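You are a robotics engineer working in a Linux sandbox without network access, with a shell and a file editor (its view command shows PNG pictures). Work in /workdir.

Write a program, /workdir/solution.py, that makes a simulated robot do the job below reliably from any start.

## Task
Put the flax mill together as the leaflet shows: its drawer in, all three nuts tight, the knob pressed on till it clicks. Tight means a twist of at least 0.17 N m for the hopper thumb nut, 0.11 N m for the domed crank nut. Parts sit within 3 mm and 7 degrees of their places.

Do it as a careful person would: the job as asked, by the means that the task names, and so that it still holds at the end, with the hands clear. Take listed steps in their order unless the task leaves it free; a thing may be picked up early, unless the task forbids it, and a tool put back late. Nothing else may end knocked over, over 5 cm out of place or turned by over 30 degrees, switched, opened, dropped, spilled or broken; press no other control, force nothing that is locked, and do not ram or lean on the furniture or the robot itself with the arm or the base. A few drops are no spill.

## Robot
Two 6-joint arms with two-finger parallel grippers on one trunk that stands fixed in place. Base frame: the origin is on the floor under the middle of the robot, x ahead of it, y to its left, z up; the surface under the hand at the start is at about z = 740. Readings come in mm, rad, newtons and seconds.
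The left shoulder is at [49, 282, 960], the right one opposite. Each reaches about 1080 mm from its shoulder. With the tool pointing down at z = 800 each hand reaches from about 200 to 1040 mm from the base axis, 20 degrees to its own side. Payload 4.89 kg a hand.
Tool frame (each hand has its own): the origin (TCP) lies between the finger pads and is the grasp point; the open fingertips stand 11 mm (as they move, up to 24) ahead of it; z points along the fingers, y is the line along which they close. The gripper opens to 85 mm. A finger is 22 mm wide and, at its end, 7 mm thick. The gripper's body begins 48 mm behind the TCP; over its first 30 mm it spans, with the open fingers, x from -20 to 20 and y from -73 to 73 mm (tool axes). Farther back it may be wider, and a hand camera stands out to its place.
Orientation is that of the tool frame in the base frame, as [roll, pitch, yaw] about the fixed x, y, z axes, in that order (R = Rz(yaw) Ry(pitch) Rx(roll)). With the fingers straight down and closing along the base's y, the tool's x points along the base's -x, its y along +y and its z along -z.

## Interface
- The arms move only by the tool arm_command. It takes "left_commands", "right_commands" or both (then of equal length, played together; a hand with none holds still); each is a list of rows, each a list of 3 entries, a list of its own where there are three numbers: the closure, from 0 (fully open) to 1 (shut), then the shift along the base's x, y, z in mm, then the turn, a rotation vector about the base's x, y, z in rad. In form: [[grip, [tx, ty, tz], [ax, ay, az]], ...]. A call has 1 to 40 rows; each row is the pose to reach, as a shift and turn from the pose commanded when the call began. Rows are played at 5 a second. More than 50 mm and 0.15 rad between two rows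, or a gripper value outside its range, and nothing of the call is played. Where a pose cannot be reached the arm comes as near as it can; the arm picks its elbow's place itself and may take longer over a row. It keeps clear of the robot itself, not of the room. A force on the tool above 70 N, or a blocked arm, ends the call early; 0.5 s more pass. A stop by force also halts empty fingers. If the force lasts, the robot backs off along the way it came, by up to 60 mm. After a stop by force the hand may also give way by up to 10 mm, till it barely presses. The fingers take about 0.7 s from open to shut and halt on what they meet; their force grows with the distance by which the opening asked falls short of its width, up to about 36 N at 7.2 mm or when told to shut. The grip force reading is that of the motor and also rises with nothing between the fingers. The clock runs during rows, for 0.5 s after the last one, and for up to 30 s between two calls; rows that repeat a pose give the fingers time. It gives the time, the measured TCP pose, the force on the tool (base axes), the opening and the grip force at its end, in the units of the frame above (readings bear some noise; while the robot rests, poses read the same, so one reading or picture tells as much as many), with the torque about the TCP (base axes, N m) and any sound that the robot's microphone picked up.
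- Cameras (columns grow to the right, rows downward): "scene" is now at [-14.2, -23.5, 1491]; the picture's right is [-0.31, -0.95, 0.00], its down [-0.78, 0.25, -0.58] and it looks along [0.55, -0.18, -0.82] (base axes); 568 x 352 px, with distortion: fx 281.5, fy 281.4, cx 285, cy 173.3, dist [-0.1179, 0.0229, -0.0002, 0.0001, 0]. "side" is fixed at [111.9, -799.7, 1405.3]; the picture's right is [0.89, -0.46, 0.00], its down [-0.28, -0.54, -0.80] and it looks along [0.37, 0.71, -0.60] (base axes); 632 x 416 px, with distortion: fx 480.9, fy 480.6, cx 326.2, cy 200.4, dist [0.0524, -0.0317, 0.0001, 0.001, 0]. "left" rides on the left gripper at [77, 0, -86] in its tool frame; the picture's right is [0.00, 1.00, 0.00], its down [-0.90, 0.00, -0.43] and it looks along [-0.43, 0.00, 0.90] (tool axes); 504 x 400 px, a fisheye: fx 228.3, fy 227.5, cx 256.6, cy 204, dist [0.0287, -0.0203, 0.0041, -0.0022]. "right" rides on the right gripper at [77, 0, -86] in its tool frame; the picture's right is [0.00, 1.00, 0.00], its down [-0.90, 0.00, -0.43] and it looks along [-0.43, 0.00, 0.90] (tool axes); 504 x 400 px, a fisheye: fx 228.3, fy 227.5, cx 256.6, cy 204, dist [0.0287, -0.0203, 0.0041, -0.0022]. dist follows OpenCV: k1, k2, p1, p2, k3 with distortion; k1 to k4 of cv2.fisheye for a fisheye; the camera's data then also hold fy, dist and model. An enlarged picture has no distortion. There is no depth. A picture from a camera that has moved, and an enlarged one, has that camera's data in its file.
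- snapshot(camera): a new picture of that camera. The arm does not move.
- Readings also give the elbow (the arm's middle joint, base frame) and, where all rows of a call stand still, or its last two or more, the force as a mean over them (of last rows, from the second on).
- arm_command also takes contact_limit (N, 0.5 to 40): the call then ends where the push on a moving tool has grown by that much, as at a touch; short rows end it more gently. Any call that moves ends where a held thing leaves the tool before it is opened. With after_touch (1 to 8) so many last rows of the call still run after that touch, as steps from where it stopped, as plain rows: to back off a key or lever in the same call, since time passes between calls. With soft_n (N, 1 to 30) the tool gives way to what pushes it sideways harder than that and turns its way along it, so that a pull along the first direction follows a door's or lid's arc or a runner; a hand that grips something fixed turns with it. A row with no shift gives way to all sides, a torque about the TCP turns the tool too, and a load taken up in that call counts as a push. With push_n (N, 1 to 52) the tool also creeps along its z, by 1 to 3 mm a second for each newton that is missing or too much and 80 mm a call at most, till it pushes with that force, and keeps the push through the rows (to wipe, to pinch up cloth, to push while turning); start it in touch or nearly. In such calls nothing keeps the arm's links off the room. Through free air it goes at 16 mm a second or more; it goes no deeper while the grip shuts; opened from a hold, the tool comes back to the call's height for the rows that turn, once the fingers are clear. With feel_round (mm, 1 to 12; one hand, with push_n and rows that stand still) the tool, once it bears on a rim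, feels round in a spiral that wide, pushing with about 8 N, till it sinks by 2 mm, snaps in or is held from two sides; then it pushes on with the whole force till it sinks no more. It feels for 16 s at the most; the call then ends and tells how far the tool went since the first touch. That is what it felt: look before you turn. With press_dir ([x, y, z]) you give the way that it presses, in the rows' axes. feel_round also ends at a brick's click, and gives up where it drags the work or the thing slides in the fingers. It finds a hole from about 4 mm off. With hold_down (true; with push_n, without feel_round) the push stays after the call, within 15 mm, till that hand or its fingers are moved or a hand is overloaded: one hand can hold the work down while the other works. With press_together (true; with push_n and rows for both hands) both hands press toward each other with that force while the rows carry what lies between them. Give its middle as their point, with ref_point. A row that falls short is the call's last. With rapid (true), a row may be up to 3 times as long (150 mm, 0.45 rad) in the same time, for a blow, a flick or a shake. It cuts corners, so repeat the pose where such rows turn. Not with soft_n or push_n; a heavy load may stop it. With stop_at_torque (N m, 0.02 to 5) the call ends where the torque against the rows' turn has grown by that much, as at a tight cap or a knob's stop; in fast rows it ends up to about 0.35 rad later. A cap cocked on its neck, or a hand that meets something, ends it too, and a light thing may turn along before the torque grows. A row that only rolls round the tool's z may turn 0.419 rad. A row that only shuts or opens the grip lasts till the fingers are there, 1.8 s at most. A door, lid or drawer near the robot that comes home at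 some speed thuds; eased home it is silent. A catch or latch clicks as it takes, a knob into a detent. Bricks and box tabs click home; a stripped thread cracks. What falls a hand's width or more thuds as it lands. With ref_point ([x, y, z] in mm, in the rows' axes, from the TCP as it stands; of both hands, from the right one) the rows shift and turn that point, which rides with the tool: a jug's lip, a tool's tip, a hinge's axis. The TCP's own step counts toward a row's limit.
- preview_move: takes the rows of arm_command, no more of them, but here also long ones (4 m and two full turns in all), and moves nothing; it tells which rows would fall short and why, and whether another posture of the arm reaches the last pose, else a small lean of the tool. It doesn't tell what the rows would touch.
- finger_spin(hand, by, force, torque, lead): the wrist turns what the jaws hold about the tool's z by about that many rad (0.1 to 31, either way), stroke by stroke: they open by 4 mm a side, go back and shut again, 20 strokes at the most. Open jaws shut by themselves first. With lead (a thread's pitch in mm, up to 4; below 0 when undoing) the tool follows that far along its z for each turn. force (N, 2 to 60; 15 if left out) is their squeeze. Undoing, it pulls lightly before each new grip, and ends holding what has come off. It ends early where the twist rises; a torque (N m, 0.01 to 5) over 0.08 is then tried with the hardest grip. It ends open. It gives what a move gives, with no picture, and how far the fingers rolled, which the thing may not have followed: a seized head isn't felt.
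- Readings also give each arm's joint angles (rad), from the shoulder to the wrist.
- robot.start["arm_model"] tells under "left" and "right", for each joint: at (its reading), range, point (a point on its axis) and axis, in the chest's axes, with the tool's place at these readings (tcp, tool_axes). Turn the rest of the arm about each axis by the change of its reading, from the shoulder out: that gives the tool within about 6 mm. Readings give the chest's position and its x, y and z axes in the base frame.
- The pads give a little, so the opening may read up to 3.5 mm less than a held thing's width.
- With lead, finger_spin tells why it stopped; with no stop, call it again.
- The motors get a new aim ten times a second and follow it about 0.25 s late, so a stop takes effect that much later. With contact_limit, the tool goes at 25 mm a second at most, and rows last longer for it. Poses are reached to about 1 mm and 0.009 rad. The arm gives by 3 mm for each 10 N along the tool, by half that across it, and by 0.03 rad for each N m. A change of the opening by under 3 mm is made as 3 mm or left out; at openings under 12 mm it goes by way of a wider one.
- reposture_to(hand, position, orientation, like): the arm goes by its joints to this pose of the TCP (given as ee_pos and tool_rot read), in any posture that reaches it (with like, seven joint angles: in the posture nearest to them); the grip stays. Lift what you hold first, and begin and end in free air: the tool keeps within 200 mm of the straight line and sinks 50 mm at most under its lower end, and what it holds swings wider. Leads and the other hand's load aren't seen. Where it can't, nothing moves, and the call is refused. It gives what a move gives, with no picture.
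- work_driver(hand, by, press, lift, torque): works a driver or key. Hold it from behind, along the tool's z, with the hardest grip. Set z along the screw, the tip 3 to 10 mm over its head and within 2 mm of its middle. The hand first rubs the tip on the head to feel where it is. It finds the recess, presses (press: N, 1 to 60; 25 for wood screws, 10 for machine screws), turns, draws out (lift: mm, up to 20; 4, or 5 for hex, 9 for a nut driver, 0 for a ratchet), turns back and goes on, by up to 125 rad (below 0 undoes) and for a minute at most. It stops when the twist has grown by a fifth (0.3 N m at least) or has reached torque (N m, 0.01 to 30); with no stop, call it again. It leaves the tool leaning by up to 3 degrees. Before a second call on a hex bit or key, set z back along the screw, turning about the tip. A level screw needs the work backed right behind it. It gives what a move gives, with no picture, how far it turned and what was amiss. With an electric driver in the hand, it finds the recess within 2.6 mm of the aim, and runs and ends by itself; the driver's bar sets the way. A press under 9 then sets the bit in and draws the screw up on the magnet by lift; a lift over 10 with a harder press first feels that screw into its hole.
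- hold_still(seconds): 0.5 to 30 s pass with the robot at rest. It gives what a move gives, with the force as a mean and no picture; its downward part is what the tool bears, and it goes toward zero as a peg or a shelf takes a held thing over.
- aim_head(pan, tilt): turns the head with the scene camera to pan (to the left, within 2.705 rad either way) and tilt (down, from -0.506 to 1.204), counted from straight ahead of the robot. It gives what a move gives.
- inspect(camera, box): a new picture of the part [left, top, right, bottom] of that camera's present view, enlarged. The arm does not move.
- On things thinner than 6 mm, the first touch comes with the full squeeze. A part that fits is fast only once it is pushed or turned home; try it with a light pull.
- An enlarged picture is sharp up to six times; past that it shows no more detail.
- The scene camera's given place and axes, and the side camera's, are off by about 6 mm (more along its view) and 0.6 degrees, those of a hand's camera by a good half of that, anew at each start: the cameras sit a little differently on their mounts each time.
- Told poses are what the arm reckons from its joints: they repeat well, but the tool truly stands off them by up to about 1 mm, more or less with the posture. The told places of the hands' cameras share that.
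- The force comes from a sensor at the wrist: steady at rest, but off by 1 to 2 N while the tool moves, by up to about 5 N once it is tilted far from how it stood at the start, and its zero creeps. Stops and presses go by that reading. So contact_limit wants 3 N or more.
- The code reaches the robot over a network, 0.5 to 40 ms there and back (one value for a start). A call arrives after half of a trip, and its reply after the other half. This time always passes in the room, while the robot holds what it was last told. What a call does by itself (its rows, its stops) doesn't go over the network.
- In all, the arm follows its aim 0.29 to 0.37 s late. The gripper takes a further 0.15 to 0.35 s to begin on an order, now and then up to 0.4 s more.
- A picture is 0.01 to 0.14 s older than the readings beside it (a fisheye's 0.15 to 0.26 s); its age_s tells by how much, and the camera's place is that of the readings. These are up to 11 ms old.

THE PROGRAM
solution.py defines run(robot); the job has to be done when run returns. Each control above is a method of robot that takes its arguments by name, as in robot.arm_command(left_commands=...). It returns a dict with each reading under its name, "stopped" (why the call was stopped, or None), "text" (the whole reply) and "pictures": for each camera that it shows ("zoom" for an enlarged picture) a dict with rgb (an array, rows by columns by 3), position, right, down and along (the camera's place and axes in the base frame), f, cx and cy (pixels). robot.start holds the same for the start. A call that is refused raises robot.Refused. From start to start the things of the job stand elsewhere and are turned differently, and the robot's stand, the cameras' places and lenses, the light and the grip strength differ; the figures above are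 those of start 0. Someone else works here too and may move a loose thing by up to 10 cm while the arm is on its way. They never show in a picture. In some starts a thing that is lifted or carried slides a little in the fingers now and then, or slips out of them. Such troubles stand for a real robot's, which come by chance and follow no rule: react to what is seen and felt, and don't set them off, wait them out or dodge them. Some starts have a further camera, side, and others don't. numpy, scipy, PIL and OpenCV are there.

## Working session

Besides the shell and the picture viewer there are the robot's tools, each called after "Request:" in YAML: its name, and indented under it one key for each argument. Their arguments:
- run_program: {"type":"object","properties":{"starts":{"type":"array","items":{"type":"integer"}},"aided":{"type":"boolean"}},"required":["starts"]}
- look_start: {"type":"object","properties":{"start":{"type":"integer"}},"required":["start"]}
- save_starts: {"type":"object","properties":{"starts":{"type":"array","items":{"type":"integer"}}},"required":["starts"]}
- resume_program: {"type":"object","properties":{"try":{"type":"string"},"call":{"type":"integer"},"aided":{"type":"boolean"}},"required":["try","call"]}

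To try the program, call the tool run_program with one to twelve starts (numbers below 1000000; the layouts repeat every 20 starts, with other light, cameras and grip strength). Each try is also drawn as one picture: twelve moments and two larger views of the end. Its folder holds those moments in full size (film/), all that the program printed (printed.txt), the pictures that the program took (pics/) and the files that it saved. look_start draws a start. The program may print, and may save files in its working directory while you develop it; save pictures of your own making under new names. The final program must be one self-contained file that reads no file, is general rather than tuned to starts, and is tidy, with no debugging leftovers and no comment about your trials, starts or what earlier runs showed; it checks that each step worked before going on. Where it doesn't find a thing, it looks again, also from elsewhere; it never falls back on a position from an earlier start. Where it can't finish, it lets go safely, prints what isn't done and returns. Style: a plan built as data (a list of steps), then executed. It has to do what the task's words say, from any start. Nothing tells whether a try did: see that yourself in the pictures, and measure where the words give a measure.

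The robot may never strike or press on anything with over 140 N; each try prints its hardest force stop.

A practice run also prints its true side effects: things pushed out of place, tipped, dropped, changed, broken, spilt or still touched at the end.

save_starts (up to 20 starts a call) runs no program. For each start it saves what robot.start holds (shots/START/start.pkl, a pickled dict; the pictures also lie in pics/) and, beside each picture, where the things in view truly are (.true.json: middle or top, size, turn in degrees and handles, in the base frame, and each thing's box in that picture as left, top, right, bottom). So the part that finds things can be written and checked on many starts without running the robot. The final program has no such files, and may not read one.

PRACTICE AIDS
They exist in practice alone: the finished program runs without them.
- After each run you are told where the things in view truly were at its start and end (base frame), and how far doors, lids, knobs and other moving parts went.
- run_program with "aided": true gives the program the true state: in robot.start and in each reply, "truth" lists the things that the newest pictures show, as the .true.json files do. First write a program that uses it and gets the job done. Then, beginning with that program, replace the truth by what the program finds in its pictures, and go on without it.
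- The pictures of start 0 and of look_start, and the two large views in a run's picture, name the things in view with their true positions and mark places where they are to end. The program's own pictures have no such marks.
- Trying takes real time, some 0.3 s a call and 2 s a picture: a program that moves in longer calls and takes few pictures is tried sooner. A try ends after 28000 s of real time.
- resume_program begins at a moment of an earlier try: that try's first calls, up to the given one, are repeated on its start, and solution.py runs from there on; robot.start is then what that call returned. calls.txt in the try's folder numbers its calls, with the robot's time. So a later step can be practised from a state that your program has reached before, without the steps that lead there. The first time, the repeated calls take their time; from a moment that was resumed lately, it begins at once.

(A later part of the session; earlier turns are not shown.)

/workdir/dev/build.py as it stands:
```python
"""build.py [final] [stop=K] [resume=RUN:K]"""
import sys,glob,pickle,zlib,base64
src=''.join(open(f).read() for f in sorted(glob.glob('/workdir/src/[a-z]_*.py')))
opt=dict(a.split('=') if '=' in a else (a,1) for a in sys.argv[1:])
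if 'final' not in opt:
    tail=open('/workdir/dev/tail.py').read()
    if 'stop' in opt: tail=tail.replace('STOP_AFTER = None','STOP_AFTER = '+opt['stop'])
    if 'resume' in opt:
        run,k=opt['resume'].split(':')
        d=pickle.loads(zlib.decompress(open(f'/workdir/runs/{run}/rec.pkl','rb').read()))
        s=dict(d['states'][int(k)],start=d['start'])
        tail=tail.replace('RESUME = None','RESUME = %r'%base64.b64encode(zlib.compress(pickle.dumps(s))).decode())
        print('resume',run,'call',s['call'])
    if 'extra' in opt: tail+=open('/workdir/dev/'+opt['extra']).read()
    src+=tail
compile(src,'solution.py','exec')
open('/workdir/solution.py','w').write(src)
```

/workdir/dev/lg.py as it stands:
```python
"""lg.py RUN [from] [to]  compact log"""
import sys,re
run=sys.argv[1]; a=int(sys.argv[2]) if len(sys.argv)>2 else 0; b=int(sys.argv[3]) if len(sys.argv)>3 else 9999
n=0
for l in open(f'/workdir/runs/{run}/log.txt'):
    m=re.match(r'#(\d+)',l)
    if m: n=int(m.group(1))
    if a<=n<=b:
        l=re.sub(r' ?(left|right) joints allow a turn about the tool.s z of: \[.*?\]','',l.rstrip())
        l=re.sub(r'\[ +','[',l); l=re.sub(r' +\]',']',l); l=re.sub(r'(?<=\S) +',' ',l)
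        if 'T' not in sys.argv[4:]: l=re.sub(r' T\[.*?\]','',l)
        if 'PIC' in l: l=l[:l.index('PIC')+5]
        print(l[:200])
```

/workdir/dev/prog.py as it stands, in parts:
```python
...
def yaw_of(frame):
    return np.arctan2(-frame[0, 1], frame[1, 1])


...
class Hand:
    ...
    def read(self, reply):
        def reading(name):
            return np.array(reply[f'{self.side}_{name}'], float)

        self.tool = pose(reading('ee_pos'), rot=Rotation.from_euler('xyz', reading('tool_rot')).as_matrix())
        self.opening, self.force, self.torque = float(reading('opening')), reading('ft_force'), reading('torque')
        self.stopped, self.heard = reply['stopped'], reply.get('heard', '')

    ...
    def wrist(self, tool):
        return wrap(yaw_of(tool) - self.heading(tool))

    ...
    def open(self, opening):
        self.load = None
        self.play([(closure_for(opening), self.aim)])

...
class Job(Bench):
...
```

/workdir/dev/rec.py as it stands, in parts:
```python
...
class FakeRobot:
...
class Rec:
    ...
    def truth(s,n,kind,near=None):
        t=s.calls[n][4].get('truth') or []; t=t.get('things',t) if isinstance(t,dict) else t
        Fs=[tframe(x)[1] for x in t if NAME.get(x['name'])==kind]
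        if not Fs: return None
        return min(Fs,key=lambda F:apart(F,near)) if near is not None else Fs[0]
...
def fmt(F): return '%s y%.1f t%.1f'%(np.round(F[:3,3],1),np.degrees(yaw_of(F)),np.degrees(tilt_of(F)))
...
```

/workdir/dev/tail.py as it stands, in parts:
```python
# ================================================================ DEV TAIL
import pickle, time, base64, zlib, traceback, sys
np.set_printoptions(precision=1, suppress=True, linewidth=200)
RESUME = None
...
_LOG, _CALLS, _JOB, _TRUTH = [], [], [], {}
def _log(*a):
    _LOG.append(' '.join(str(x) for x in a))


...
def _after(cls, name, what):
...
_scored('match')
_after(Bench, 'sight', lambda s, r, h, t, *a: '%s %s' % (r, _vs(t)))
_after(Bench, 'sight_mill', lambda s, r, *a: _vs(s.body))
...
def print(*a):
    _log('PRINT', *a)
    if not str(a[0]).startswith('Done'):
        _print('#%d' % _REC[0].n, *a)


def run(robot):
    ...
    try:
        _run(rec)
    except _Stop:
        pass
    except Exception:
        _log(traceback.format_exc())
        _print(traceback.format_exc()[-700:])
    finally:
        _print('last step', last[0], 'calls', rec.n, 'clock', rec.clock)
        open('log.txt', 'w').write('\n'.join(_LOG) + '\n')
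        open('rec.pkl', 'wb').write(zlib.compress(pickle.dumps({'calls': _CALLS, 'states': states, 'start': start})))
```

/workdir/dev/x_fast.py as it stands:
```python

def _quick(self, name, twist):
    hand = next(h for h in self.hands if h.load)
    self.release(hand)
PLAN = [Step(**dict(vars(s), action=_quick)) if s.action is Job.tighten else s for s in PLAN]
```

```bash
cd /workdir; for s in 13 19 4; do echo "== $s"; python3 dev/lg.py 020_start$s | grep -E "= pick|= sight_load|PRINT Try|thud" | sed -E 's/ \[[0-9. -]+\] y[-0-9.]+ t([0-9.]+) ERR/ t\1 ERR/; s/^ += //' | cut -c1-150; done
```

```text
== 13
pick True score 0.47 hopper t0.0 ERR [1.2 0.7 0.] y-0.2 tt0 HOLD [1.5 0.1 28.3]
sight_load slid [0.3 48.5 49.2] hopper t0.3 ERR [1. 0. -0.1] y-0.2 tt0 HOLD [1. 0.2 28.1]
pick True score 0.53 thumb nut t0.0 ERR [0.7 0.2 0.] y0.0 tt1 HOLD [0.3 0.1 21.7]
sight_load slid [2.9 35.1 48.5] thumb nut t3.4 ERR [0.1 2.5 -1.7] y0.0 tt1 HOLD [0.1 -0.5 21.7]
pick True score 0.52 collar t0.0 ERR [-0.3 0.1 0.] y0.0 tt0 HOLD [-0.1 0.4 21.]
sight_load slid [0.5 47.1 50.] collar t0.2 ERR [0.6 0.4 -0.1] y0.0 tt0 HOLD [0.3 -0. 20.7]
pick True score 0.37 drawer t0.0 ERR [0.3 0.6 -0.] y-0.4 tt0 HOLD [-19.6 0.8 9.4]
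sight_load slid [0.2 31.1 36.2] drawer t0.0 ERR [0.5 0.5 0.6] y-0.2 tt0 HOLD [-19.6 0. 9.1]
pick True score 0.33 ring t0.0 ERR [0.2 0.8 -0.] y26.2 tt0 HOLD [-0.4 0.1 24.7]
sight_load slid [2.7 14.3 44.6] ring t0.1 ERR [-0.2 -1.1 1.9] y25.9 tt0 HOLD [0.2 0. 24.8]
sight_load slid [1.9 16.7 40.9] ring t5.3 ERR [0.8 0.6 4.3] y26.0 tt5 HOLD [0.3 -0.2 24.1]
sight_load slid [0.2 36.9 41.3] ring t0.4 ERR [0.3 -0.4 1.4] y24.7 tt1 HOLD [0. 0. 24.1]
PRINT Trying to seat the burr ring: the ring does not go down to its place.
sight_load slid [1.1 21.4 46.8] ring t0.8 ERR [-0.4 0.7 1.6] y24.5 tt0 HOLD [-0.7 -0.3 23.7]
pick True score 0.50 ring t0.0 ERR [0. -0.7 0.] y0.4 tt0 HOLD [-1.1 -0.6 25.2]
sight_load slid [1.7 19.7 43.4] ring t0.1 ERR [0.9 -0.8 0.8] y0.6 tt0 HOLD [-0.4 -0.2 25.3]
pick True score 0.44 spindle t0.0 ERR [0.4 0.1 -0.] y0.7 tt0 HOLD [-0.2 0.1 58.5]
PRINT Trying to stand the spindle in the ring: the spindle sits askew in the fingers.
sight_load slid [0.7 27.4 43.4] spindle t0.3 ERR [-0.2 0.3 -0.5] y-0.3 tt0 HOLD [-0.9 0.4 58.2]
pick True score 0.37 spindle t0.0 ERR [-0.1 -0.8 -0.] y-0.6 tt0 HOLD [-0.3 0.3 58.1]
sight_load slid [0.1 35. 32.7] spindle t0.2 ERR [0.4 -0.8 0.3] y-0.4 tt0 HOLD [-0.5 0.1 58.4]
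pick True score 0.47 hopper t0.0 ERR [0.5 -0.3 0.] y0.0 tt0 HOLD [-0.2 -0.3 27.9]
sight_load slid [0.2 41.2 47.] hopper t0.2 ERR [0.3 -0. 0.1] y0.4 tt0 HOLD [0.1 -0.5 27.9]
pick True score 0.47 thumb nut t0.0 ERR [0.7 0.4 0.] y0.0 tt1 HOLD [0.6 -0.1 22.]
sight_load slid [0.1 42.8 46.9] thumb nut t0.1 ERR [0.1 0.8 -0.3] y0.0 tt1 HOLD [0.6 -0.4 21.7]
PRINT Trying to start the second thumb nut: the thumb nut is not where it was.
pick True score 0.47 thumb nut t0.0 ERR [-0.3 -0.6 0.] y0.0 tt1 HOLD [-0.5 0.4 22.]
sight_load slid [0.2 48.3 50.5] thumb nut t0.1 ERR [0.4 -0.4 0.1] y0.0 tt1 HOLD [0.1 0.2 22.1]
pick True score 0.44 bush t0.0 ERR [0.8 0.4 0.] y0.0 tt1 HOLD [0.6 0.1 24.7]
sight_load slid [0.1 40.9 40.4] bush t0.4 ERR [1.1 0.8 0.5] y0.0 tt1 HOLD [0.5 -0.4 25.1]
pick True score 0.45 cover t0.0 ERR [-0. 0.6 -0.] y0.0 tt0 HOLD [-0.2 0.5 16.8]
sight_load slid [0.5 48.9 52.3] cover t0.3 ERR [0.7 0.8 0.1] y0.0 tt0 HOLD [-0.1 0.1 16.8]
pick True score 0.47 collar t0.0 ERR [0.2 0.5 0.] y0.0 tt0 HOLD [-0.2 0.2 20.5]
sight_load slid [0.3 33.6 28.8] collar t0.2 ERR [0.2 1.1 0.5] y0.0 tt0 HOLD [-1. 0.2 19.9]
pick True score 0.39 crank t0.0 ERR [0.2 -1.5 0.] y0.2 tt0 HOLD [-10.1 -0.3 13.7]
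sight_load slid [0.8 27.4 43.6] crank t0.1 ERR [1.4 -1.2 0.6] y0.2 tt0 HOLD [-10.3 -0.1 13.]
pick True score 0.49 domed nut t0.0 ERR [0.7 -0.1 -0.] y0.0 tt0 HOLD [-0. -0.2 18.1]
sight_load slid [1.4 14.6 40.8] domed nut t1.0 ERR [0.6 -0.2 0.5] y0.0 tt0 HOLD [-0.2 0.2 18.3]
== 19
pick True score 0.38 drawer t0.0 ERR [1. 0.5 -0.] y-0.3 tt0 HOLD [-19.9 -0. 8.7]
sight_load slid [1.4 18.4 35.5] drawer t0.1 ERR [0.8 0.4 0.6] y0.4 tt0 HOLD [-19.5 -0.1 7.9]
sight_load slid [11. 13.5 39.6] drawer t6.6 ERR [0.6 -2. 2.7] y0.3 tt6 HOLD [-10.3 -0.3 12.7]
pick True score 0.45 ring t0.0 ERR [0.8 1.4 0.] y-0.0 tt0 HOLD [0. -0.3 25.1]
sight_load slid [1.7 20.8 46.6] ring t0.1 ERR [-0.4 -0. 1.8] y-0.1 tt0 HOLD [0. 0.4 25.4]
pick True score 0.33 spindle t0.0 ERR [1.4 0.9 0.] y3.5 tt1 HOLD [0.6 -0.7 58.1]
sight_load slid [0.3 22.8 26.9] spindle t0.1 ERR [0.7 1.1 -0.2] y3.9 tt0 HOLD [0.5 -0.2 57.9]
pick True score 0.44 hopper t0.0 ERR [0.4 0.9 -0.] y0.6 tt0 HOLD [-1.2 0.5 27.3]
sight_load slid [0.8 38.6 40.6] hopper t0.2 ERR [-0. 1.1 0.7] y0.0 tt0 HOLD [-1.3 -0. 27.8]
pick True score 0.50 thumb nut t0.0 ERR [-0.2 0. 0.] y0.0 tt0 HOLD [-0.1 -0.5 21.3]
sight_load slid [0.2 41.7 46.1] thumb nut t0.0 ERR [0.4 -0.3 -0.] y0.0 tt0 HOLD [0.5 -0. 21.3]
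PRINT Trying to start the second thumb nut: the thumb nut is not where it was.
pick True score 0.49 thumb nut t0.0 ERR [-0.4 -0.1 0.] y0.0 tt1 HOLD [-0.2 -0.1 21.7]
sight_load slid [0.1 40.3 49.] thumb nut t0.1 ERR [-0. 0.6 0.4] y0.0 tt1 HOLD [0.4 -0.8 21.1]
pick True score 0.44 bush t0.0 ERR [0.8 1.1 0.] y0.0 tt1 HOLD [-0.7 -0. 24.5]
sight_load slid [0.3 36.2 41.8] bush t0.2 ERR [0.7 1.4 0.3] y0.0 tt1 HOLD [-0.7 -0.5 24.8]
pick True score 0.49 cover t0.0 ERR [0.3 -1. -0.] y0.0 tt0 HOLD [-0.3 0.3 17.5]
sight_load slid [0.3 49.5 50.4] cover t0.1 ERR [-1.2 -0.2 0.4] y0.0 tt0 HOLD [-1.4 -0.1 17.9]
pick True score 0.56 collar t0.0 ERR [-0.4 -0.5 0.] y0.0 tt0 HOLD [-0.3 -0. 20.5]
sight_load slid [0.2 50.7 51.5] collar t0.2 ERR [0.2 -0.6 0.1] y0.0 tt0 HOLD [-0. -0. 20.6]
pick True score 0.39 crank t0.0 ERR [2. -1.2 0.] y0.7 tt0 HOLD [10.6 -0.2 13.2]
PRINT Trying to put the crank on: the crank has left the fingers.
pick True score 0.20 crank t0.0 ERR [-2.7 -4.4 16.] y-0.1 tt169 HOLD [12.3 -0.1 20.2]
sight_load slid [3.9 9.6 31.5] crank t5.0 ERR [3.9 7.1 12.7] y-0.4 tt172 HOLD [12. -0.2 22.]
pick True score 0.43 domed nut t0.0 ERR [1.5 -0.1 -0.] y0.0 tt0 HOLD [1.1 0.4 17.]
PRINT Trying to start the domed nut: the mill is not where it was.
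sight_load slid [1.1 23.9 50.] domed nut t3.1 ERR [0.2 0.2 1.3] y0.0 tt0 HOLD [0.4 0.4 17.5]
pick True score 0.41 domed nut t0.0 ERR [0.7 0.3 -0.] y0.0 tt0 HOLD [1.2 0.2 18.2]
PRINT Trying to start the domed nut: the mill is not where it was.
sight_load slid [2.7 22.3 47.3] domed nut t3.5 ERR [-0.9 1.1 2.2] y0.0 tt0 HOLD [1.4 -0.3 18.7]
pick True score 0.43 domed nut t0.0 ERR [1.2 0.9 -0.] y0.0 tt1 HOLD [1.6 0.3 18.3]
PRINT Trying to start the domed nut: the mill is not where it was.
== 4
pick True score 0.44 domed nut t0.0 ERR [0.1 -0.2 0.] y0.0 tt1 HOLD [0.8 -0. 18.1]
sight_load slid [0.3 38.8 31.7] domed nut t0.0 ERR [-0.1 -0.5 0.5] y0.0 tt1 HOLD [0.7 0.3 18.5]
pick True score 0.37 drawer t0.0 ERR [-0.2 0. -0.] y0.1 tt0 HOLD [-18.7 -0.6 8.9]
PRINT Trying to slide the drawer into its slot: the mill is not where it was.
sight_load slid [1.4 18.4 35.1] drawer t0.1 ERR [1.7 0.7 -0.2] y0.2 tt0 HOLD [-17.8 -0.1 8.9]
pick True score 0.35 drawer t0.0 ERR [1.7 0.6 -0.] y0.1 tt0 HOLD [-17.5 -0.1 8.]
sight_load slid [0.4 33.5 33.9] drawer t0.2 ERR [0.4 -0.9 0.6] y-0.2 tt0 HOLD [-17.9 0.4 8.8]
pick True score 0.45 ring t0.0 ERR [-0.3 -0.7 0.] y0.7 tt0 HOLD [-0.7 0. 25.]
sight_load slid [0.4 41.7 44.1] ring t0.4 ERR [-0.5 0.1 0.5] y0.8 tt0 HOLD [-0.7 -0.1 25.2]
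pick True score 0.38 spindle t0.0 ERR [0.5 -0.2 -0.] y-3.8 tt0 HOLD [-0.1 0.3 57.6]
sight_load slid [0.4 38.1 34.1] spindle t0.2 ERR [0.1 -0.2 -0.] y-3.8 tt0 HOLD [-0.5 0. 57.5]
pick True score 0.45 hopper t0.0 ERR [1. 0.7 0.] y0.4 tt0 HOLD [1.6 0.4 27.8]
sight_load slid [0.3 44.6 45.5] hopper t0.1 ERR [1. -0. -0.1] y-0.2 tt0 HOLD [1.4 0.4 27.8]
pick True score 0.48 thumb nut t0.0 ERR [0.2 -0.7 0.] y0.0 tt1 HOLD [-0.9 0.4 21.8]
sight_load slid [0.2 47.4 47.4] thumb nut t0.2 ERR [-0.6 -0.3 0.2] y0.0 tt1 HOLD [-1.2 -0.2 21.9]
pick True score 0.50 thumb nut t0.0 ERR [-0.4 -0.7 0.] y0.0 tt1 HOLD [-0.7 0.4 21.8]
sight_load slid [0.4 47.3 48.6] thumb nut t0.3 ERR [-0.2 0. -0.3] y0.0 tt1 HOLD [-0.1 -0.4 21.5]
pick True score 0.45 bush t0.0 ERR [0.3 -1.1 0.] y0.0 tt0 HOLD [-1.1 0.8 24.8]
sight_load slid [0.1 45.8 46.4] bush t0.3 ERR [-0.6 -0.8 0.2] y0.0 tt0 HOLD [-1.7 0.1 24.9]
pick True score 0.50 cover t0.0 ERR [-0.4 -1. 0.] y0.0 tt0 HOLD [-1.5 0.2 17.7]
sight_load slid [0.2 44.4 44.6] cover t0.2 ERR [-0.6 -0.3 -0.3] y0.0 tt0 HOLD [-1.1 -0.3 17.5]
pick True score 0.52 collar t0.0 ERR [0.3 -1. -0.] y0.0 tt0 HOLD [-1.3 0.6 20.7]
sight_load slid [0.2 47.8 48.6] collar t0.2 ERR [-0.7 -0.9 -0.4] y0.0 tt0 HOLD [-1.5 0.3 20.3]
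pick True score 0.39 crank t0.0 ERR [0.1 0.8 0.] y-0.3 tt0 HOLD [10.3 0.3 12.9]
sight_load slid [0.4 49.2 49.8] crank t0.2 ERR [1. -1.6 0.3] y-0.0 tt0 HOLD [11.2 0.3 13.1]
pick True score 0.49 domed nut t0.0 ERR [0.5 -0.5 0.] y0.0 tt1 HOLD [0.3 0.1 17.8]
sight_load slid [3. 14.9 45.5] domed nut t4.2 ERR [0.9 -0.7 1.9] y0.0 tt1 HOLD [0.8 -0. 17.7]
```

```bash
cd /workdir; python3 - <<'E'
s=open('dev/tail.py').read()
s=s.replace("import pickle, time, base64, zlib, traceback, sys\n","import pickle, time, base64, zlib, traceback, sys, faulthandler, resource\n_LOGF = open('log.txt', 'w')\nfaulthandler.enable(_LOGF)\n")
s=s.replace("    _LOG.append(' '.join(str(x) for x in a))","    _LOGF.write(' '.join(str(x) for x in a) + '\\n')\n    _LOGF.flush()")
s=s.replace("        open('log.txt', 'w').write('\\n'.join(_LOG) + '\\n')\n","")
s=s.replace("'clock', rec.clock)","'clock', rec.clock, 'MB', resource.getrusage(resource.RUSAGE_SELF).ru_maxrss // 1024)")
s=s.replace("_after(Bench, 'sight',","_after(Bench, 'find_mill', lambda s, r, *a: '%s MB %d' % (r, resource.getrusage(resource.RUSAGE_SELF).ru_maxrss // 1024))\n_after(Bench, 'sight',")
open('dev/tail.py','w').write(s)
E
python3 dev/build.py stop=3 extra=x_fast.py; for s in 2 17 0 7 8; do echo "== $s"; python3 dev/lg.py 020_start$s | grep -E "= pick|= sight_load" | sed -E 's/ \[[0-9. -]+\] y[-0-9.]+ t([0-9.]+) ERR.* tt/ tt/; s/^ += //; s/True score //; s/sight_load slid//' | paste -sd' ' | sed 's/ pick /\n/g' | cut -c1-200; done
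```

```text
== 2
pick 0.46 knob tt0 HOLD [-1. 0.4 21.4]  [0.6 35.8 45.9] knob tt0 HOLD [-0.8 -0.6 21.5]
0.44 domed nut tt0 HOLD [-0.4 0. 18.7]  [0.2 47.7 50.7] domed nut tt0 HOLD [0.2 -0.2 18.6]
0.38 drawer tt0 HOLD [-17.2 0. 9.4]  [0.1 37.1 38.2] drawer tt0 HOLD [-17.5 -0. 8.6]
0.45 ring tt0 HOLD [0.4 0.4 24.5]  [0.5 31.7 37.5] ring tt0 HOLD [0.6 0. 24.5]
0.33 spindle tt1 HOLD [-0.4 -0. 58.]  [0.2 24.9 26.1] spindle tt1 HOLD [-0.2 -0.2 58.1]
0.47 hopper tt0 HOLD [-0.8 0.4 28.1]  [0.5 46.1 40.9] hopper tt0 HOLD [-0.3 0.6 28.]
0.51 thumb nut tt1 HOLD [-0.7 -0.3 21.5]  [0.2 48.1 37.8] thumb nut tt1 HOLD [-0.6 -0.5 21.2]
0.45 thumb nut tt1 HOLD [0.3 -0.1 21.4]  [0.2 39.8 41.2] thumb nut tt1 HOLD [-0.8 0.3 20.8]
0.48 bush tt0 HOLD [-0.6 0.1 24.8]  [0. 34.7 41.7] bush tt0 HOLD [-0.1 0.4 24.9]
0.45 cover tt0 HOLD [0.2 -0.3 17.1]  [0.3 43.4 43.6] cover tt0 HOLD [0.1 -0.1 17.]
0.50 collar tt0 HOLD [-0.4 -0.4 21.2]  [0.3 49.7 44.5] collar tt0 HOLD [-0. 0.1 21.3]
0.41 crank tt0 HOLD [10.5 -0.5 13.4]  [2.4 38.9 50.9] crank tt0 HOLD [10.1 -0. 13.8]
0.43 domed nut tt1 HOLD [-0.1 -0. 17.7]  [2.9 32.1 42.7] domed nut tt1 HOLD [0.5 0.2 17.9]
== 17
pick 0.42 drawer tt0 HOLD [18.5 -0.5 7.7]  [1.3 28.8 47.7] drawer tt0 HOLD [18.6 0.3 8.5]
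0.55 ring tt0 HOLD [-1. 0.2 24.7]  [0.1 46. 45.7] ring tt0 HOLD [-1.3 0.3 24.9]
0.38 spindle tt0 HOLD [0.3 0.2 58.6]  [0.1 31.1 28.8] spindle tt0 HOLD [0.6 0.4 58.4]
0.41 hopper tt0 HOLD [1.6 -0.2 27.7]  [0.2 39.3 36.6] hopper tt0 HOLD [1.3 -0. 27.7]
0.53 thumb nut tt1 HOLD [-0.5 0.3 22.2]  [2.3 26.1 42.1] thumb nut tt1 HOLD [0.1 -0.4 22.1]
0.51 thumb nut tt1 HOLD [-1.1 -0.5 21.9]  [0.3 41.4 36.7] thumb nut tt1 HOLD [-0.7 -0.4 21.8]
0.48 bush tt0 HOLD [-1. 0.2 25.2]  [0.4 49.4 41.3] bush tt0 HOLD [-1.5 0.3 25.5]
0.52 cover tt0 HOLD [-1.3 -0. 16.]  [0.5 42.8 46.6] cover tt0 HOLD [-0.6 0.3 16.6]
0.55 collar tt0 HOLD [-1. 0. 20.6]  [0.2 48.7 49.4] collar tt0 HOLD [-0.8 0.3 20.3]
0.36 crank tt0 HOLD [-10.4 -0.4 13.]  [0.4 38.9 42.5] crank tt0 HOLD [-10.3 0.3 13.3]
0.46 domed nut tt0 HOLD [-0.3 -0.2 18.]  [2.8 11.7 38.] domed nut tt0 HOLD [-0.6 -0.2 18.3]
== 0

== 7

== 8
pick 0.45 thumb nut tt0 HOLD [0.8 0.2 21.7]  [1.3 38.9 51.2] thumb nut tt0 HOLD [0. -0.4 21.7]
0.50 thumb nut tt0 HOLD [0.7 -0. 21.9]  [0.1 48.3 49.5] thumb nut tt0 HOLD [1. -0.2 22.1]
0.52 cover tt0 HOLD [0.9 0.2 16.2]  [0.4 51.2 51.5] cover tt0 HOLD [0.5 0.5 17.3]
0.37 drawer tt0 HOLD [-17.5 -0.6 8.7]  [1.2 24.9 41.6] drawer tt0 HOLD [-16.5 -0.1 8.7]
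0.37 ring tt0 HOLD [0.1 -0.6 24.9]  [1.6 13.6 42.5] ring tt0 HOLD [-0.1 -0.5 25.1]
0.40 spindle tt0 HOLD [0.9 -0. 58.]  [0.1 32. 30.5] spindle tt0 HOLD [1. -0.2 58.4]
0.47 hopper tt0 HOLD [0. -0.1 27.6]  [0.3 49.6 49.8] hopper tt0 HOLD [-0.7 -0.5 27.4]
0.50 thumb nut tt1 HOLD [0.3 0.1 21.3]  [0.8 32.4 43.8] thumb nut tt1 HOLD [0.2 0.2 21.3]
0.43 thumb nut tt1 HOLD [0.4 0.2 22.]  [0.8 18.1 46.] thumb nut tt1 HOLD [0.1 0.5 22.2]
0.49 bush tt0 HOLD [0.7 -0.4 24.6]  [0.2 43.5 43.6] bush tt0 HOLD [0.2 0.2 25.]
0.52 cover tt0 HOLD [0.6 -0.2 16.4]  [0.4 49.2 48.7] cover tt0 HOLD [0.6 0.3 16.6]
0.44 collar tt0 HOLD [0.7 -0.6 20.5]  [0.4 46.6 45.5] collar tt0 HOLD [0.1 0.3 19.9]
```

Request:
run_program:
  starts: [5]
  aided: true

```text
start 5: the program ran to its end; ended at 170 s after 177 calls; force stops 0; side effects: none; picture: runs/021_start5/film.png
truly, at the start (base frame, mm): mill body middle [323.0, -27.0, 789.0], turned 155.0 degrees; burr ring middle [247.0, 317.0, 751.0], turned -12.0 degrees; burr spindle middle [406.0, 326.0, 792.0], turned 88.0 degrees; mill hopper middle [501.0, 284.0, 766.0], turned 87.0 degrees; flanged bush middle [242.0, -311.0, 751.0], turned 17.0 degrees; hopper cover middle [390.0, -228.0, 744.0], turned -29.0 degrees; spacer collar middle [453.0, 80.0, 745.0], turned 9.0 degrees; mill crank middle [473.0, -32.0, 752.0], turned 61.0 degrees; meal drawer middle [282.0, 169.0, 761.0], turned -171.0 degrees; hopper thumb nut middle [289.0, -271.0, 747.0], turned 104.0 degrees; hopper thumb nut middle [550.0, -196.0, 747.0], turned -49.0 degrees; domed crank nut middle [550.0, -72.0, 749.0], turned -52.0 degrees; crank knob middle [455.0, -139.0, 756.0], turned 135.0 degrees; leaflet middle [723.0, 121.0, 873.0],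 turned -99.0 degrees
truly, at the end (base frame, mm): mill body middle [322.0, -29.0, 789.0], turned 155.0 degrees; burr ring middle [247.0, 317.0, 751.0], turned -12.0 degrees; burr spindle middle [406.0, 326.0, 792.0], turned 88.0 degrees; mill hopper middle [501.0, 284.0, 766.0], turned 87.0 degrees; flanged bush middle [242.0, -311.0, 751.0], turned 17.0 degrees; hopper cover middle [390.0, -228.0, 744.0], turned -29.0 degrees; spacer collar middle [453.0, 80.0, 745.0], turned 9.0 degrees; mill crank middle [473.0, -32.0, 752.0], turned 61.0 degrees; meal drawer middle [332.0, -11.0, 773.0], turned 155.0 degrees; hopper thumb nut middle [289.0, -271.0, 747.0], turned 104.0 degrees; hopper thumb nut middle [550.0, -196.0, 747.0], turned -49.0 degrees; domed crank nut middle [550.0, -72.0, 749.0], turned -52.0 degrees; crank knob middle [455.0, -139.0, 756.0], turned 135.0 degrees
#87 Trying to seat the burr ring: there is no room for the fingers at the ring.
#132 Trying to seat the burr ring: there is no room for the fingers at the ring.
#177 Trying to seat the burr ring: there is no room for the fingers at the ring.
#177 Not done: seat the burr ring; stand the spindle in the ring; put the hopper on; start the first thumb nut; tighten the first thumb nut; start the second thumb nut; tighten the second thumb nut; put the flanged bush in; put the cover on; put the spacer collar on; put the crank on; start the domed nut; tighten the domed nut; set the knob on its pin; press the knob till it clicks; take the hands away.
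last step 3 calls 177 clock 170.0 MB 497
```

```bash
cd /workdir; python3 dev/lg.py 021_start5 83 87 | cut -c1-260 | head -20; python3 dev/lg.py 020_start8 | grep -A6 "STEP 13" | cut -c1-260; python3 dev/lg.py 020_start0 | grep -A4 "STEP 1 " | cut -c1-260;  python3 dev/lg.py 020_start7 | grep -A4 "STEP 1 " | cut -c1-260; python3 dev/lg.py 020_start17 | grep -A4 "STEP 1 " | cut -c1-260
```

```text
#83 t117 pick>grasp_for>reaches right hand would fall short: row 7, 8, 9 (row 7: joint 6 at its end (1 is at the shoulder); short by 18.0 mm and 0.89 rad; no clear posture reaches th
#84 t117 pick>grasp_for>reaches right hand would fall short: row 6, 7 (row 6: the arm would meet the other arm; short by 109.0 mm and 0.105 rad; no clear posture reaches the last pos
#85 t117 pick>grasp_for>reaches right hand would fall short: row 6, 7 (row 6: the arm would meet the other arm; short by 83.0 mm and 0.122 rad; no clear posture reaches the last pose
#86 t117 pick>grasp_for>reaches right hand would fall short: row 6, 7 (row 6: the arm would meet the other arm; short by 60.0 mm and 0.087 rad; no clear posture reaches the last pose
#87 t117 pick>grasp_for>reaches right hand would fall short: row 6, 7 (row 6: the arm would meet the other arm; short by 74.0 mm and 0.14 rad; no clear posture reaches the last pose
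PRINT Trying to seat the burr ring: there is no room for the fingers at the ring.
STEP 13 put the crank on
#234 t431 pick>park>travel R12 [399.6 -429.6 1089.9] y-0 o36.3 F[0. -0.1 -0.3]
#235 t431 pick>grasp_for>reaches left hand would fall short: row 5, 6 (row 5: the arm would meet the other arm; short by 27.0 mm and 0.052 rad; another posture of the arm reaches the
PRINT Trying to put the crank on: there is no room for the fingers at the crank.
#236 t432 recover L1 [399.8 430.4 1089.7] y-0 o66.7 F[-0.7 -0.1 0.1]
#237 t434 recover R1 [399.9 -429.7 1090.1] y-0 o36.3 F[0.3 0.3 -0.3]
#238 t437 recover>look_round>overlook R11 [520. -239.5 1189.5] y-0 o85.2 F[0. -0.5 0.]
--
STEP 13 put the crank on
#258 t462 cpu7 pick>park>travel R9 [399.4 -430.2 1089.5] y-0 o85.2 F[0.5 -0.7 0.]
#259 t462 pick>grasp_for>reaches left hand would fall short: row 5, 6 (row 5: the arm would meet the other arm; short by 23.0 mm and 0.052 rad; another posture of the arm reaches the
PRINT Trying to put the crank on: there is no room for the fingers at the crank.
#260 t464 recover L1 [659.9 150.1 1189.7] y-0 o85.2 F[-0.8 -0.2 -0.1]
#261 t465 recover R1 [399.9 -430.1 1089.9] y-0 o85.2 F[0. -0.1 0.1]
#262 t467 recover>look_round>overlook L9 [519.7 240. 1190.] y-0 o85.2 F[-0.2 -0.4 0.]
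--
STEP 13 put the crank on
#282 t490 cpu7 pick>park>travel R9 [400.1 -429.5 1089.4] y0 o85.2 F[-0.4 -0.5 0.]
#283 t490 pick>grasp_for>reaches left hand would fall short: row 5, 6 (row 5: the arm would meet the other arm; short by 23.0 mm and 0.052 rad; another posture of the arm reaches the
PRINT Trying to put the crank on: there is no room for the fingers at the crank.
PRINT Not done: put the crank on; start the domed nut; tighten the domed nut; set the knob on its pin; press the knob till it clicks; take the hands away.
STEP 1 slide the drawer into its slot
#39 t55 cpu23 pick>grasp_for>reaches right hand would fall short: row 7, 8, 9, 10, 11, 12, 13 (row 7: joint 6 at its end (1 is at the shoulder); short by 16.0 mm and 2.967 rad; another po
PRINT Trying to slide the drawer into its slot: there is no room for the fingers at the drawer.
#40 t79 recover L1 [400.3 430. 1090.1] y0 o85.2 F[0.5 0.3 0.2]
#41 t80 recover R1 [637.7 -91.3 875.2] y-141 o85.2 F[-0.2 -0.1 0.2]
--
STEP 1 slide the drawer into its slot
#62 t96 cpu60 pick>park>travel L9 [399.6 429.2 1090.1] y0 o85.2 F[-0.1 0.5 0.1]
#63 t96 pick>grasp_for>reaches right hand would fall short: row 8, 9 (row 8: joint 6 at its end (1 is at the shoulder); short by 5.0 mm and 0.349 rad; another posture of the arm rea
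PRINT Trying to slide the drawer into its slot: there is no room for the fingers at the drawer.
#64 t98 recover L1 [399.9 429.8 1089.8] y0 o85.2 F[-0.1 0.6 0.2]
--
STEP 1 slide the drawer into its slot
#86 t148 cpu18 pick>park>travel L9 [399.5 430.2 1089.8] y0 o85.2 F[0.3 0.1 0.3]
#87 t148 pick>grasp_for>reaches right hand would fall short: row 8, 9 (row 8: joint 6 at its end (1 is at the shoulder); short by 5.0 mm and 0.349 rad; another posture of the arm rea
PRINT Trying to slide the drawer into its slot: there is no room for the fingers at the drawer.
PRINT Not done: slide the drawer into its slot; push the drawer home; seat the burr ring; stand the spindle in the ring; put the hopper on; start the first thumb nut; tighten the first thumb nut; star
STEP 1 slide the drawer into its slot
#39 t53 cpu20 pick>grasp_for>reaches right hand would fall short: row 5 (row 5: the arm would meet the other arm; short by 7.0 mm and 0.0 rad; no clear posture reaches the last pose from
PRINT Trying to slide the drawer into its slot: there is no room for the fingers at the drawer.
#40 t74 recover L1 [400. 429.9 1090.2] y-0 o85.2 F[-0.3 -0.6 0.]
#41 t75 recover R1 [573. -44.3 874.9] y-174 o85.2 F[-0.4 -0.4 -0.2]
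--
STEP 1 slide the drawer into its slot
#62 t110 cpu18 pick>park>travel L9 [399.9 430.1 1089.9] y-0 o85.2 F[0.1 -0.6 -0.1]
#63 t110 pick>grasp_for>reaches right hand would fall short: row 6 (row 6: the arm would meet the other arm; short by 8.0 mm and 0.0 rad; no clear posture reaches the last pose from
PRINT Trying to slide the drawer into its slot: there is no room for the fingers at the drawer.
#64 t111 recover L1 [400. 429.9 1090.] y-0 o85.2 F[0. -0.7 -0.1]
--
STEP 1 slide the drawer into its slot
#86 t125 cpu58 pick>park>travel L9 [399.5 429.9 1090.1] y-0 o85.2 F[-0.1 -1. 0.3]
#87 t125 pick>grasp_for>reaches right hand would fall short: row 6 (row 6: the arm would meet the other arm; short by 7.0 mm and 0.0 rad; no clear posture reaches the last pose from
PRINT Trying to slide the drawer into its slot: there is no room for the fingers at the drawer.
PRINT Not done: slide the drawer into its slot; push the drawer home; seat the burr ring; stand the spindle in the ring; put the hopper on; start the first thumb nut; tighten the first thumb nut; star
STEP 1 slide the drawer into its slot
#39 t55 cpu26 pick>grasp_for>reaches right hand would fall short: row 7, 8, 9, 10 (row 7: joint 6 at its end (1 is at the shoulder); short by 16.0 mm and 2.164 rad; another posture of the
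PRINT Trying to slide the drawer into its slot: there is no room for the fingers at the drawer.
#40 t82 recover L1 [400. 429.6 1090.2] y-0 o85.3 F[-0.3 0.5 -0.3]
#41 t82 recover R1 [636.7 -43.4 874.9] y-178 o85.3 F[-0.3 -0.1 -0.2]
--
STEP 1 slide the drawer into its slot
#62 t122 cpu22 pick>park>travel L9 [400. 430. 1089.8] y-0 o85.3 F[0.1 -0.5 -0.6]
#64 t125 pick>travel R14 [403.5 238.2 869.6] y-82 o70.6 F[-0.3 -0.1 -0.6]
#65 t125 pick>sight PIC r
      match drawer 0.40 moved [1.9 1.1 0.]
```

```bash
cd /workdir/dev; cat > p1.py <<'E'
from rec import *
R=Rec('021_start5')
for n,c in R.calls.items():
    if c[1]=='preview_move' and 84<n<=90: print(n,c[4])
print({k:(np.round(v,2) if k!='x' else v) for k,v in R.start['arm_model']['left'].items()})
E
python3 p1.py; grep -n "preview" ../runs/021_start5/calls.txt | head -3; cat layouts.py | head -12
```

```text
85 {'stopped': None, 'right hand would fall short': 'row 6, 7 (row 6: the arm would meet the other arm; short by 83.0 mm and 0.122 rad; no clear posture reaches the last pose from here; it does with the tool turned by [-0.122, 0.227, 0.0] rad about the base axes)', 'truth': [{'name': 'mill body', 'centre': [322.0, -29.0, 789.0], 'size': [164.0, 104.0, 99.0], 'yaw': 155.0, 'tilt': 0, 'foot_top_z': [740.0, 839.0]}, {'name': 'burr ring', 'centre': [247.0, 317.0, 751.0], 'size': [42.0, 55.0, 22.0], 'yaw': -12.0, 'tilt': 0, 'foot_top_z': [740.0, 762.0]}, {'name': 'burr spindle', 'centre': [406.0, 326.0, 792.0], 'size': [27.0, 28.0, 104.0], 'yaw': 88.0, 'tilt': 0, 'foot_top_z': [740.0, 844.0]}, {'name': 'mill hopper', 'centre': [501.0, 284.0, 766.0], 'size': [156.0, 56.0, 52.0], 'yaw': 87.0, 'tilt': 0, 'foot_top_z': [740.0, 792.0]}, {'name': 'flanged bush', 'centre': [242.0, -311.0, 751.0], 'size': [21.0, 21.0, 21.0], 'yaw':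 17.0, 'tilt': 0, 'foot_top_z': [740.0, 761.0]}, {'name': 'hopper cover', 'centre': [390.0, -228.0, 744.0], 'size': [56.0, 56.0, 9.0], 'yaw': -29.0, 'tilt': 0, 'foot_top_z': [740.0, 749.0]}, {'name': 'spacer collar', 'centre': [453.0, 80.0, 745.0], 'size': [26.0, 26.0, 11.0], 'yaw': 9.0, 'tilt': 0, 'foot_top_z': [740.0, 751.0]}, {'name': 'mill crank', 'centre': [473.0, -32.0, 752.0], 'size': [91.0, 20.0, 25.0], 'yaw': 61.0, 'tilt': 0, 'foot_top_z': [740.0, 765.0]}, {'name': 'meal drawer', 'centre': [332.0, -11.0, 773.0], 'size': [68.0, 120.0, 43.0], 'yaw': 155.0, 'tilt': 0, 'foot_top_z': [752.0, 795.0]}, {'name': 'hopper thumb nut', 'centre': [289.0, -271.0, 747.0], 'size': [22.0, 22.0, 14.0], 'yaw': 104.0, 'tilt': 0, 'foot_top_z': [740.0, 754.0]}, {'name': 'hopper thumb nut', 'centre': [550.0, -196.0, 747.0], 'size': [22.0, 22.0, 14.0], 'yaw': -49.0, 'tilt': 0, 'foot_top_z': [740.0, 754.0]}, {'name': 'domed crank nut', 'centre': [550.0, -72.0, 749.0], 'size': [24.0, 24.0, 18.0], 'yaw': -52.0, 'tilt': 0, 'foot_top_z': [740.0, 758.0]}, {'name': 'crank knob', 'centre': [455.0, -139.0, 756.0], 'size': [28.0, 28.0, 33.0], 'yaw': 135.0, 'tilt': 0, 'foot_top_z': [740.0, 773.0]}], 'pictures': {}}
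86 {'stopped': None, 'right hand would fall short': 'row 6, 7 (row 6: the arm would meet the other arm; short by 60.0 mm and 0.087 rad; no clear posture reaches the last pose from here; it does with the tool turned by [-0.07, 0.244, 0.0] rad about the base axes)', 'truth': [{'name': 'mill body', 'centre': [322.0, -29.0, 789.0], 'size': [164.0, 104.0, 99.0], 'yaw': 155.0, 'tilt': 0, 'foot_top_z': [740.0, 839.0]}, {'name': 'burr ring', 'centre': [247.0, 317.0, 751.0], 'size': [42.0, 55.0, 22.0], 'yaw': -12.0, 'tilt': 0, 'foot_top_z': [740.0, 762.0]}, {'name': 'burr spindle', 'centre': [406.0, 326.0, 792.0], 'size': [27.0, 28.0, 104.0], 'yaw': 88.0, 'tilt': 0, 'foot_top_z': [740.0, 844.0]}, {'name': 'mill hopper', 'centre': [501.0, 284.0, 766.0], 'size': [156.0, 56.0, 52.0], 'yaw': 87.0, 'tilt': 0, 'foot_top_z': [740.0, 792.0]}, {'name': 'flanged bush', 'centre': [242.0, -311.0, 751.0], 'size': [21.0, 21.0, 21.0], 'yaw': 17.0, 'tilt': 0, 'foot_top_z': [740.0, 761.0]}, {'name': 'hopper cover', 'centre': [390.0, -228.0, 744.0], 'size': [56.0, 56.0, 9.0], 'yaw': -29.0, 'tilt': 0, 'foot_top_z': [740.0, 749.0]}, {'name': 'spacer collar', 'centre': [453.0, 80.0, 745.0], 'size': [26.0, 26.0, 11.0], 'yaw': 9.0, 'tilt': 0, 'foot_top_z': [740.0, 751.0]}, {'name': 'mill crank', 'centre': [473.0, -32.0, 752.0], 'size': [91.0, 20.0, 25.0], 'yaw': 61.0, 'tilt': 0, 'foot_top_z': [740.0, 765.0]}, {'name': 'meal drawer', 'centre': [332.0, -11.0, 773.0], 'size': [68.0, 120.0, 43.0], 'yaw': 155.0, 'tilt': 0, 'foot_top_z': [752.0, 795.0]}, {'name': 'hopper thumb nut', 'centre': [289.0, -271.0, 747.0], 'size': [22.0, 22.0, 14.0], 'yaw': 104.0, 'tilt': 0, 'foot_top_z': [740.0, 754.0]}, {'name': 'hopper thumb nut', 'centre': [550.0, -196.0, 747.0], 'size': [22.0, 22.0, 14.0], 'yaw': -49.0, 'tilt':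 0, 'foot_top_z': [740.0, 754.0]}, {'name': 'domed crank nut', 'centre': [550.0, -72.0, 749.0], 'size': [24.0, 24.0, 18.0], 'yaw': -52.0, 'tilt': 0, 'foot_top_z': [740.0, 758.0]}, {'name': 'crank knob', 'centre': [455.0, -139.0, 756.0], 'size': [28.0, 28.0, 33.0], 'yaw': 135.0, 'tilt': 0, 'foot_top_z': [740.0, 773.0]}], 'pictures': {}}
87 {'stopped': None, 'right hand would fall short': 'row 6, 7 (row 6: the arm would meet the other arm; short by 74.0 mm and 0.14 rad; no clear posture reaches the last pose from here; it does with the tool turned by [0.0, 0.262, 0.0] rad about the base axes)', 'truth': [{'name': 'mill body', 'centre': [322.0, -29.0, 789.0], 'size': [164.0, 104.0, 99.0], 'yaw': 155.0, 'tilt': 0, 'foot_top_z': [740.0, 839.0]}, {'name': 'burr ring', 'centre': [247.0, 317.0, 751.0], 'size': [42.0, 55.0, 22.0], 'yaw': -12.0, 'tilt': 0, 'foot_top_z': [740.0, 762.0]}, {'name': 'burr spindle', 'centre': [406.0, 326.0, 792.0], 'size': [27.0, 28.0, 104.0], 'yaw': 88.0, 'tilt': 0, 'foot_top_z': [740.0, 844.0]}, {'name': 'mill hopper', 'centre': [501.0, 284.0, 766.0], 'size': [156.0, 56.0, 52.0], 'yaw': 87.0, 'tilt': 0, 'foot_top_z': [740.0, 792.0]}, {'name': 'flanged bush', 'centre': [242.0, -311.0, 751.0], 'size': [21.0, 21.0, 21.0], 'yaw': 17.0, 'tilt': 0, 'foot_top_z': [740.0, 761.0]}, {'name': 'hopper cover', 'centre': [390.0, -228.0, 744.0], 'size': [56.0, 56.0, 9.0], 'yaw': -29.0, 'tilt': 0, 'foot_top_z': [740.0, 749.0]}, {'name': 'spacer collar', 'centre': [453.0, 80.0, 745.0], 'size': [26.0, 26.0, 11.0], 'yaw': 9.0, 'tilt': 0, 'foot_top_z': [740.0, 751.0]}, {'name': 'mill crank', 'centre': [473.0, -32.0, 752.0], 'size': [91.0, 20.0, 25.0], 'yaw': 61.0, 'tilt': 0, 'foot_top_z': [740.0, 765.0]}, {'name': 'meal drawer', 'centre': [332.0, -11.0, 773.0], 'size':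 [68.0, 120.0, 43.0], 'yaw': 155.0, 'tilt': 0, 'foot_top_z': [752.0, 795.0]}, {'name': 'hopper thumb nut', 'centre': [289.0, -271.0, 747.0], 'size': [22.0, 22.0, 14.0], 'yaw': 104.0, 'tilt': 0, 'foot_top_z': [740.0, 754.0]}, {'name': 'hopper thumb nut', 'centre': [550.0, -196.0, 747.0], 'size': [22.0, 22.0, 14.0], 'yaw': -49.0, 'tilt': 0, 'foot_top_z': [740.0, 754.0]}, {'name': 'domed crank nut', 'centre': [550.0, -72.0, 749.0], 'size': [24.0, 24.0, 18.0], 'yaw': -52.0, 'tilt': 0, 'foot_top_z': [740.0, 758.0]}, {'name': 'crank knob', 'centre': [455.0, -139.0, 756.0], 'size': [28.0, 28.0, 33.0], 'yaw': 135.0, 'tilt': 0, 'foot_top_z': [740.0, 773.0]}], 'pictures': {}}
40:40 74.1 s preview_move
43:43 77.8 s preview_move
66:66 117.1 s preview_move
import json,glob,pickle,sys
import numpy as np, cv2
def layout(s):
    th={}
    for f in sorted(glob.glob(f'/workdir/shots/{s}/pics/*.true.json')):
        for t in json.load(open(f))['things']:
            th[(t['name'],tuple(t['centre']))]=t
    return [th[k] for k in sorted(th)]
if __name__=='__main__':
    sizes={}
    im=np.full((4*400,5*400,3),255,np.uint8)
    for s in range(20):Traceback (most recent call last):
  File "/workdir/dev/p1.py", line 5, in <module>
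    print({k:(np.round(v,2) if k!='x' else v) for k,v in R.start['arm_model']['left'].items()})
              ~~~~~~~~^^^^^
    return _wrapfunc(a, 'round', decimals=decimals, out=out)
    return _wrapit(obj, method, *args, **kwds)
    result = getattr(arr, method)(*args, **kwds)
numpy._core._exceptions._UFuncOutputCastingError: Cannot cast ufunc 'multiply' output from dtype('float64') to dtype('bool') with casting rule 'same_kind'
```

```bash
cd /workdir/dev; cat > p1.py <<'E'
from rec import *
R=Rec('020_start17')
m=R.start['arm_model']['right']
for k,v in m.items(): print(k,v)
job=Job(FakeRobot(R.start))
for n,c in R.calls.items():
    if c[1]=='arm_command' and 'right_commands' in c[3] and n<66:
        h=job.hands[1]; h.read(c[4]); print(n,c[2][-25:],fmt(h.tool),'wrist %.2f'%h.wrist(h.tool),c[4]['right_joint angles'])
c=R.calls[39]; print([ (np.round(r[1]).tolist(),np.round(r[2],2).tolist()) for r in c[3]['right_commands']]); print(c[4]['right hand would fall short'])
for s in range(20):
    T=truth(s); b=[F for k,F in T if k=='body'][0]
    d=lambda F,sg: norm(F[:2,3]-[49,282*sg])
    print(s,'body',np.round(b[:2,3]),'y%.0f'%np.degrees(yaw_of(b)),'L%.0f R%.0f'%(d(b,1),d(b,-1)),[(k,int(min(d(F,1),d(F,-1)))) for k,F in T if min(d(F,1),d(F,-1))<275])
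E
python3 p1.py
```

```text
at [0.02583, 0.18431, 0.0, 1.68477, 1.8689, 1.57097, 0.02601]
range [[-2.96706, 2.96706], [-1.65806, 1.95477], [0.0, 0.0], [0.03491, 2.86234], [-1.15192, 4.76475], [-2.96706, 2.96706], [-3.05433, 3.05433]]
point [[60.0, -420.0, 0.0], [56.4, -282.0, 0.0], [56.4, -282.0, 0.0], [137.7, -411.0, 417.8], [512.2, -401.3, 302.6], [509.0, -274.4, 302.6], [608.9, -271.8, 202.6]]
axis [[0.0, 0.0, 1.0], [-0.0258, 0.9997, 0.0], [0.0, 0.0, 0.0], [-0.0258, 0.9997, 0.0], [0.0258, -0.9997, 0.0], [-0.9997, -0.0258, 0.0001], [0.0, -0.0001, -1.0]]
slides [False, False, False, False, False, False, False]
tcp [608.9, -271.8, 60.6]
tool_axes [[-1.0, 0.0002, 0.0], [0.0002, 1.0, -0.0001], [0.0, -0.0001, -1.0]]
2 overlook [ 519.7 -240.3 1190. ] y0.0 t180.0 wrist -0.10 [0.098, -0.033, 0.0, 1.482, 1.45, 1.571, 0.098]
12 overlook [ 660.1 -149.8 1190.1] y0.0 t180.0 wrist -0.22 [0.218, 0.386, 0.0, 0.983, 1.37, 1.571, 0.218]
21 set_up_camera>park>travel [ 400.2 -429.9 1089.2] y0.0 t179.7 wrist 0.43 [-0.436, -0.436, 0.0, 2.042, 1.607, 1.566, -0.436]
31 set_up_camera>travel [ 596.7 -155.9 1070.2] y-0.0 t180.0 wrist -0.23 [0.232, 0.227, 0.0, 1.501, 1.728, 1.571, 0.232]
33 set_up_camera>travel [ 596.3   24.1 1070.6] y-0.0 t180.0 wrist -0.50 [0.497, 0.469, 0.0, 1.169, 1.639, 1.571, 0.497]
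35 set_up_camera>travel [517.3 -49.2 875. ] y2.6 t179.9 wrist -0.41 [0.452, 0.386, 0.0, 1.833, 2.222, 1.571, 0.407]
37 set_up_camera>travel [636.7 -43.3 874.9] y-177.5 t179.8 wrist 2.80 [0.38, 0.59, 0.0, 1.506, 2.096, 1.566, -2.803]
41 recover [636.7 -43.4 874.9] y-177.6 t179.8 wrist 2.80 [0.38, 0.59, 0.0, 1.506, 2.096, 1.566, -2.803]
42 cover>look_round>overlook [ 520.2 -240.3 1190.3] y-0.2 t179.7 wrist -0.10 [0.096, -0.03, 0.0, 1.477, 1.443, 1.569, 0.101]
53 cover>look_round>overlook [ 659.9 -149.9 1190.2] y-0.2 t179.7 wrist -0.22 [0.216, 0.389, 0.0, 0.979, 1.363, 1.569, 0.22]
64 pick>travel [403.5 238.2 869.6] y-82.0 t179.9 wrist -2.34 [0.908, 0.71, 0.0, 1.309, 2.018, 1.571, 2.339]
[([0.0, 0.0, 0.0], [0.0, 0.0, 0.0]), ([-29.0, 38.0, -1.0], [-0.0, -0.0, -0.58]), ([-59.0, 75.0, -1.0], [-0.0, 0.0, -1.15]), ([-88.0, 113.0, -2.0], [-0.0, 0.0, -1.73]), ([-118.0, 151.0, -3.0], [-0.0, 0.0, -2.31]), ([-147.0, 188.0, -3.0], [-0.0, 0.0, -2.89]), ([-177.0, 226.0, -4.0], [0.0, -0.0, 2.82]), ([-206.0, 264.0, -5.0], [0.0, -0.0, 2.24]), ([-235.0, 301.0, -5.0], [-0.0, -0.0, 1.66]), ([-235.0, 301.0, -105.0], [-0.0, -0.0, 1.66])]
row 7, 8, 9, 10 (row 7: joint 6 at its end (1 is at the shoulder); short by 16.0 mm and 2.164 rad; another posture of the arm reaches the last pose)
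0 body [ 581. -113.] y111 L663 R558 []
1 body [515.  80.] y-29 L508 R590 []
2 body [542. -43.] y-101 L590 R548 []
3 body [584. -66.] y-98 L638 R577 []
4 body [ 499. -182.] y-173 L646 R461 []
5 body [323. -27.] y155 L413 R374 [('ring', 201), ('bush', 195), ('thumb nut', 240), ('drawer', 242)]
6 body [539. -86.] y11 L613 R528 [('thumb nut', 249)]
7 body [514. -50.] y95 L571 R520 [('ring', 230), ('drawer', 249), ('collar', 223)]
8 body [461. -45.] y-88 L526 R475 [('crank', 202)]
9 body [707. -12.] y-88 L721 R711 []
10 body [550. -42.] y39 L597 R556 []
11 body [589.  89.] y76 L573 R655 []
12 body [474.  55.] y-161 L482 R542 []
13 body [566.  18.] y-169 L581 R598 []
14 body [420.  66.] y9 L429 R509 []
15 body [532. -62.] y-33 L593 R531 []
16 body [ 532. -128.] y-74 L634 R507 []
17 body [578. -45.] y93 L622 R580 []
18 body [569. -17.] y-45 L600 R584 []
19 body [365. 181.] y172 L332 R561 []
```

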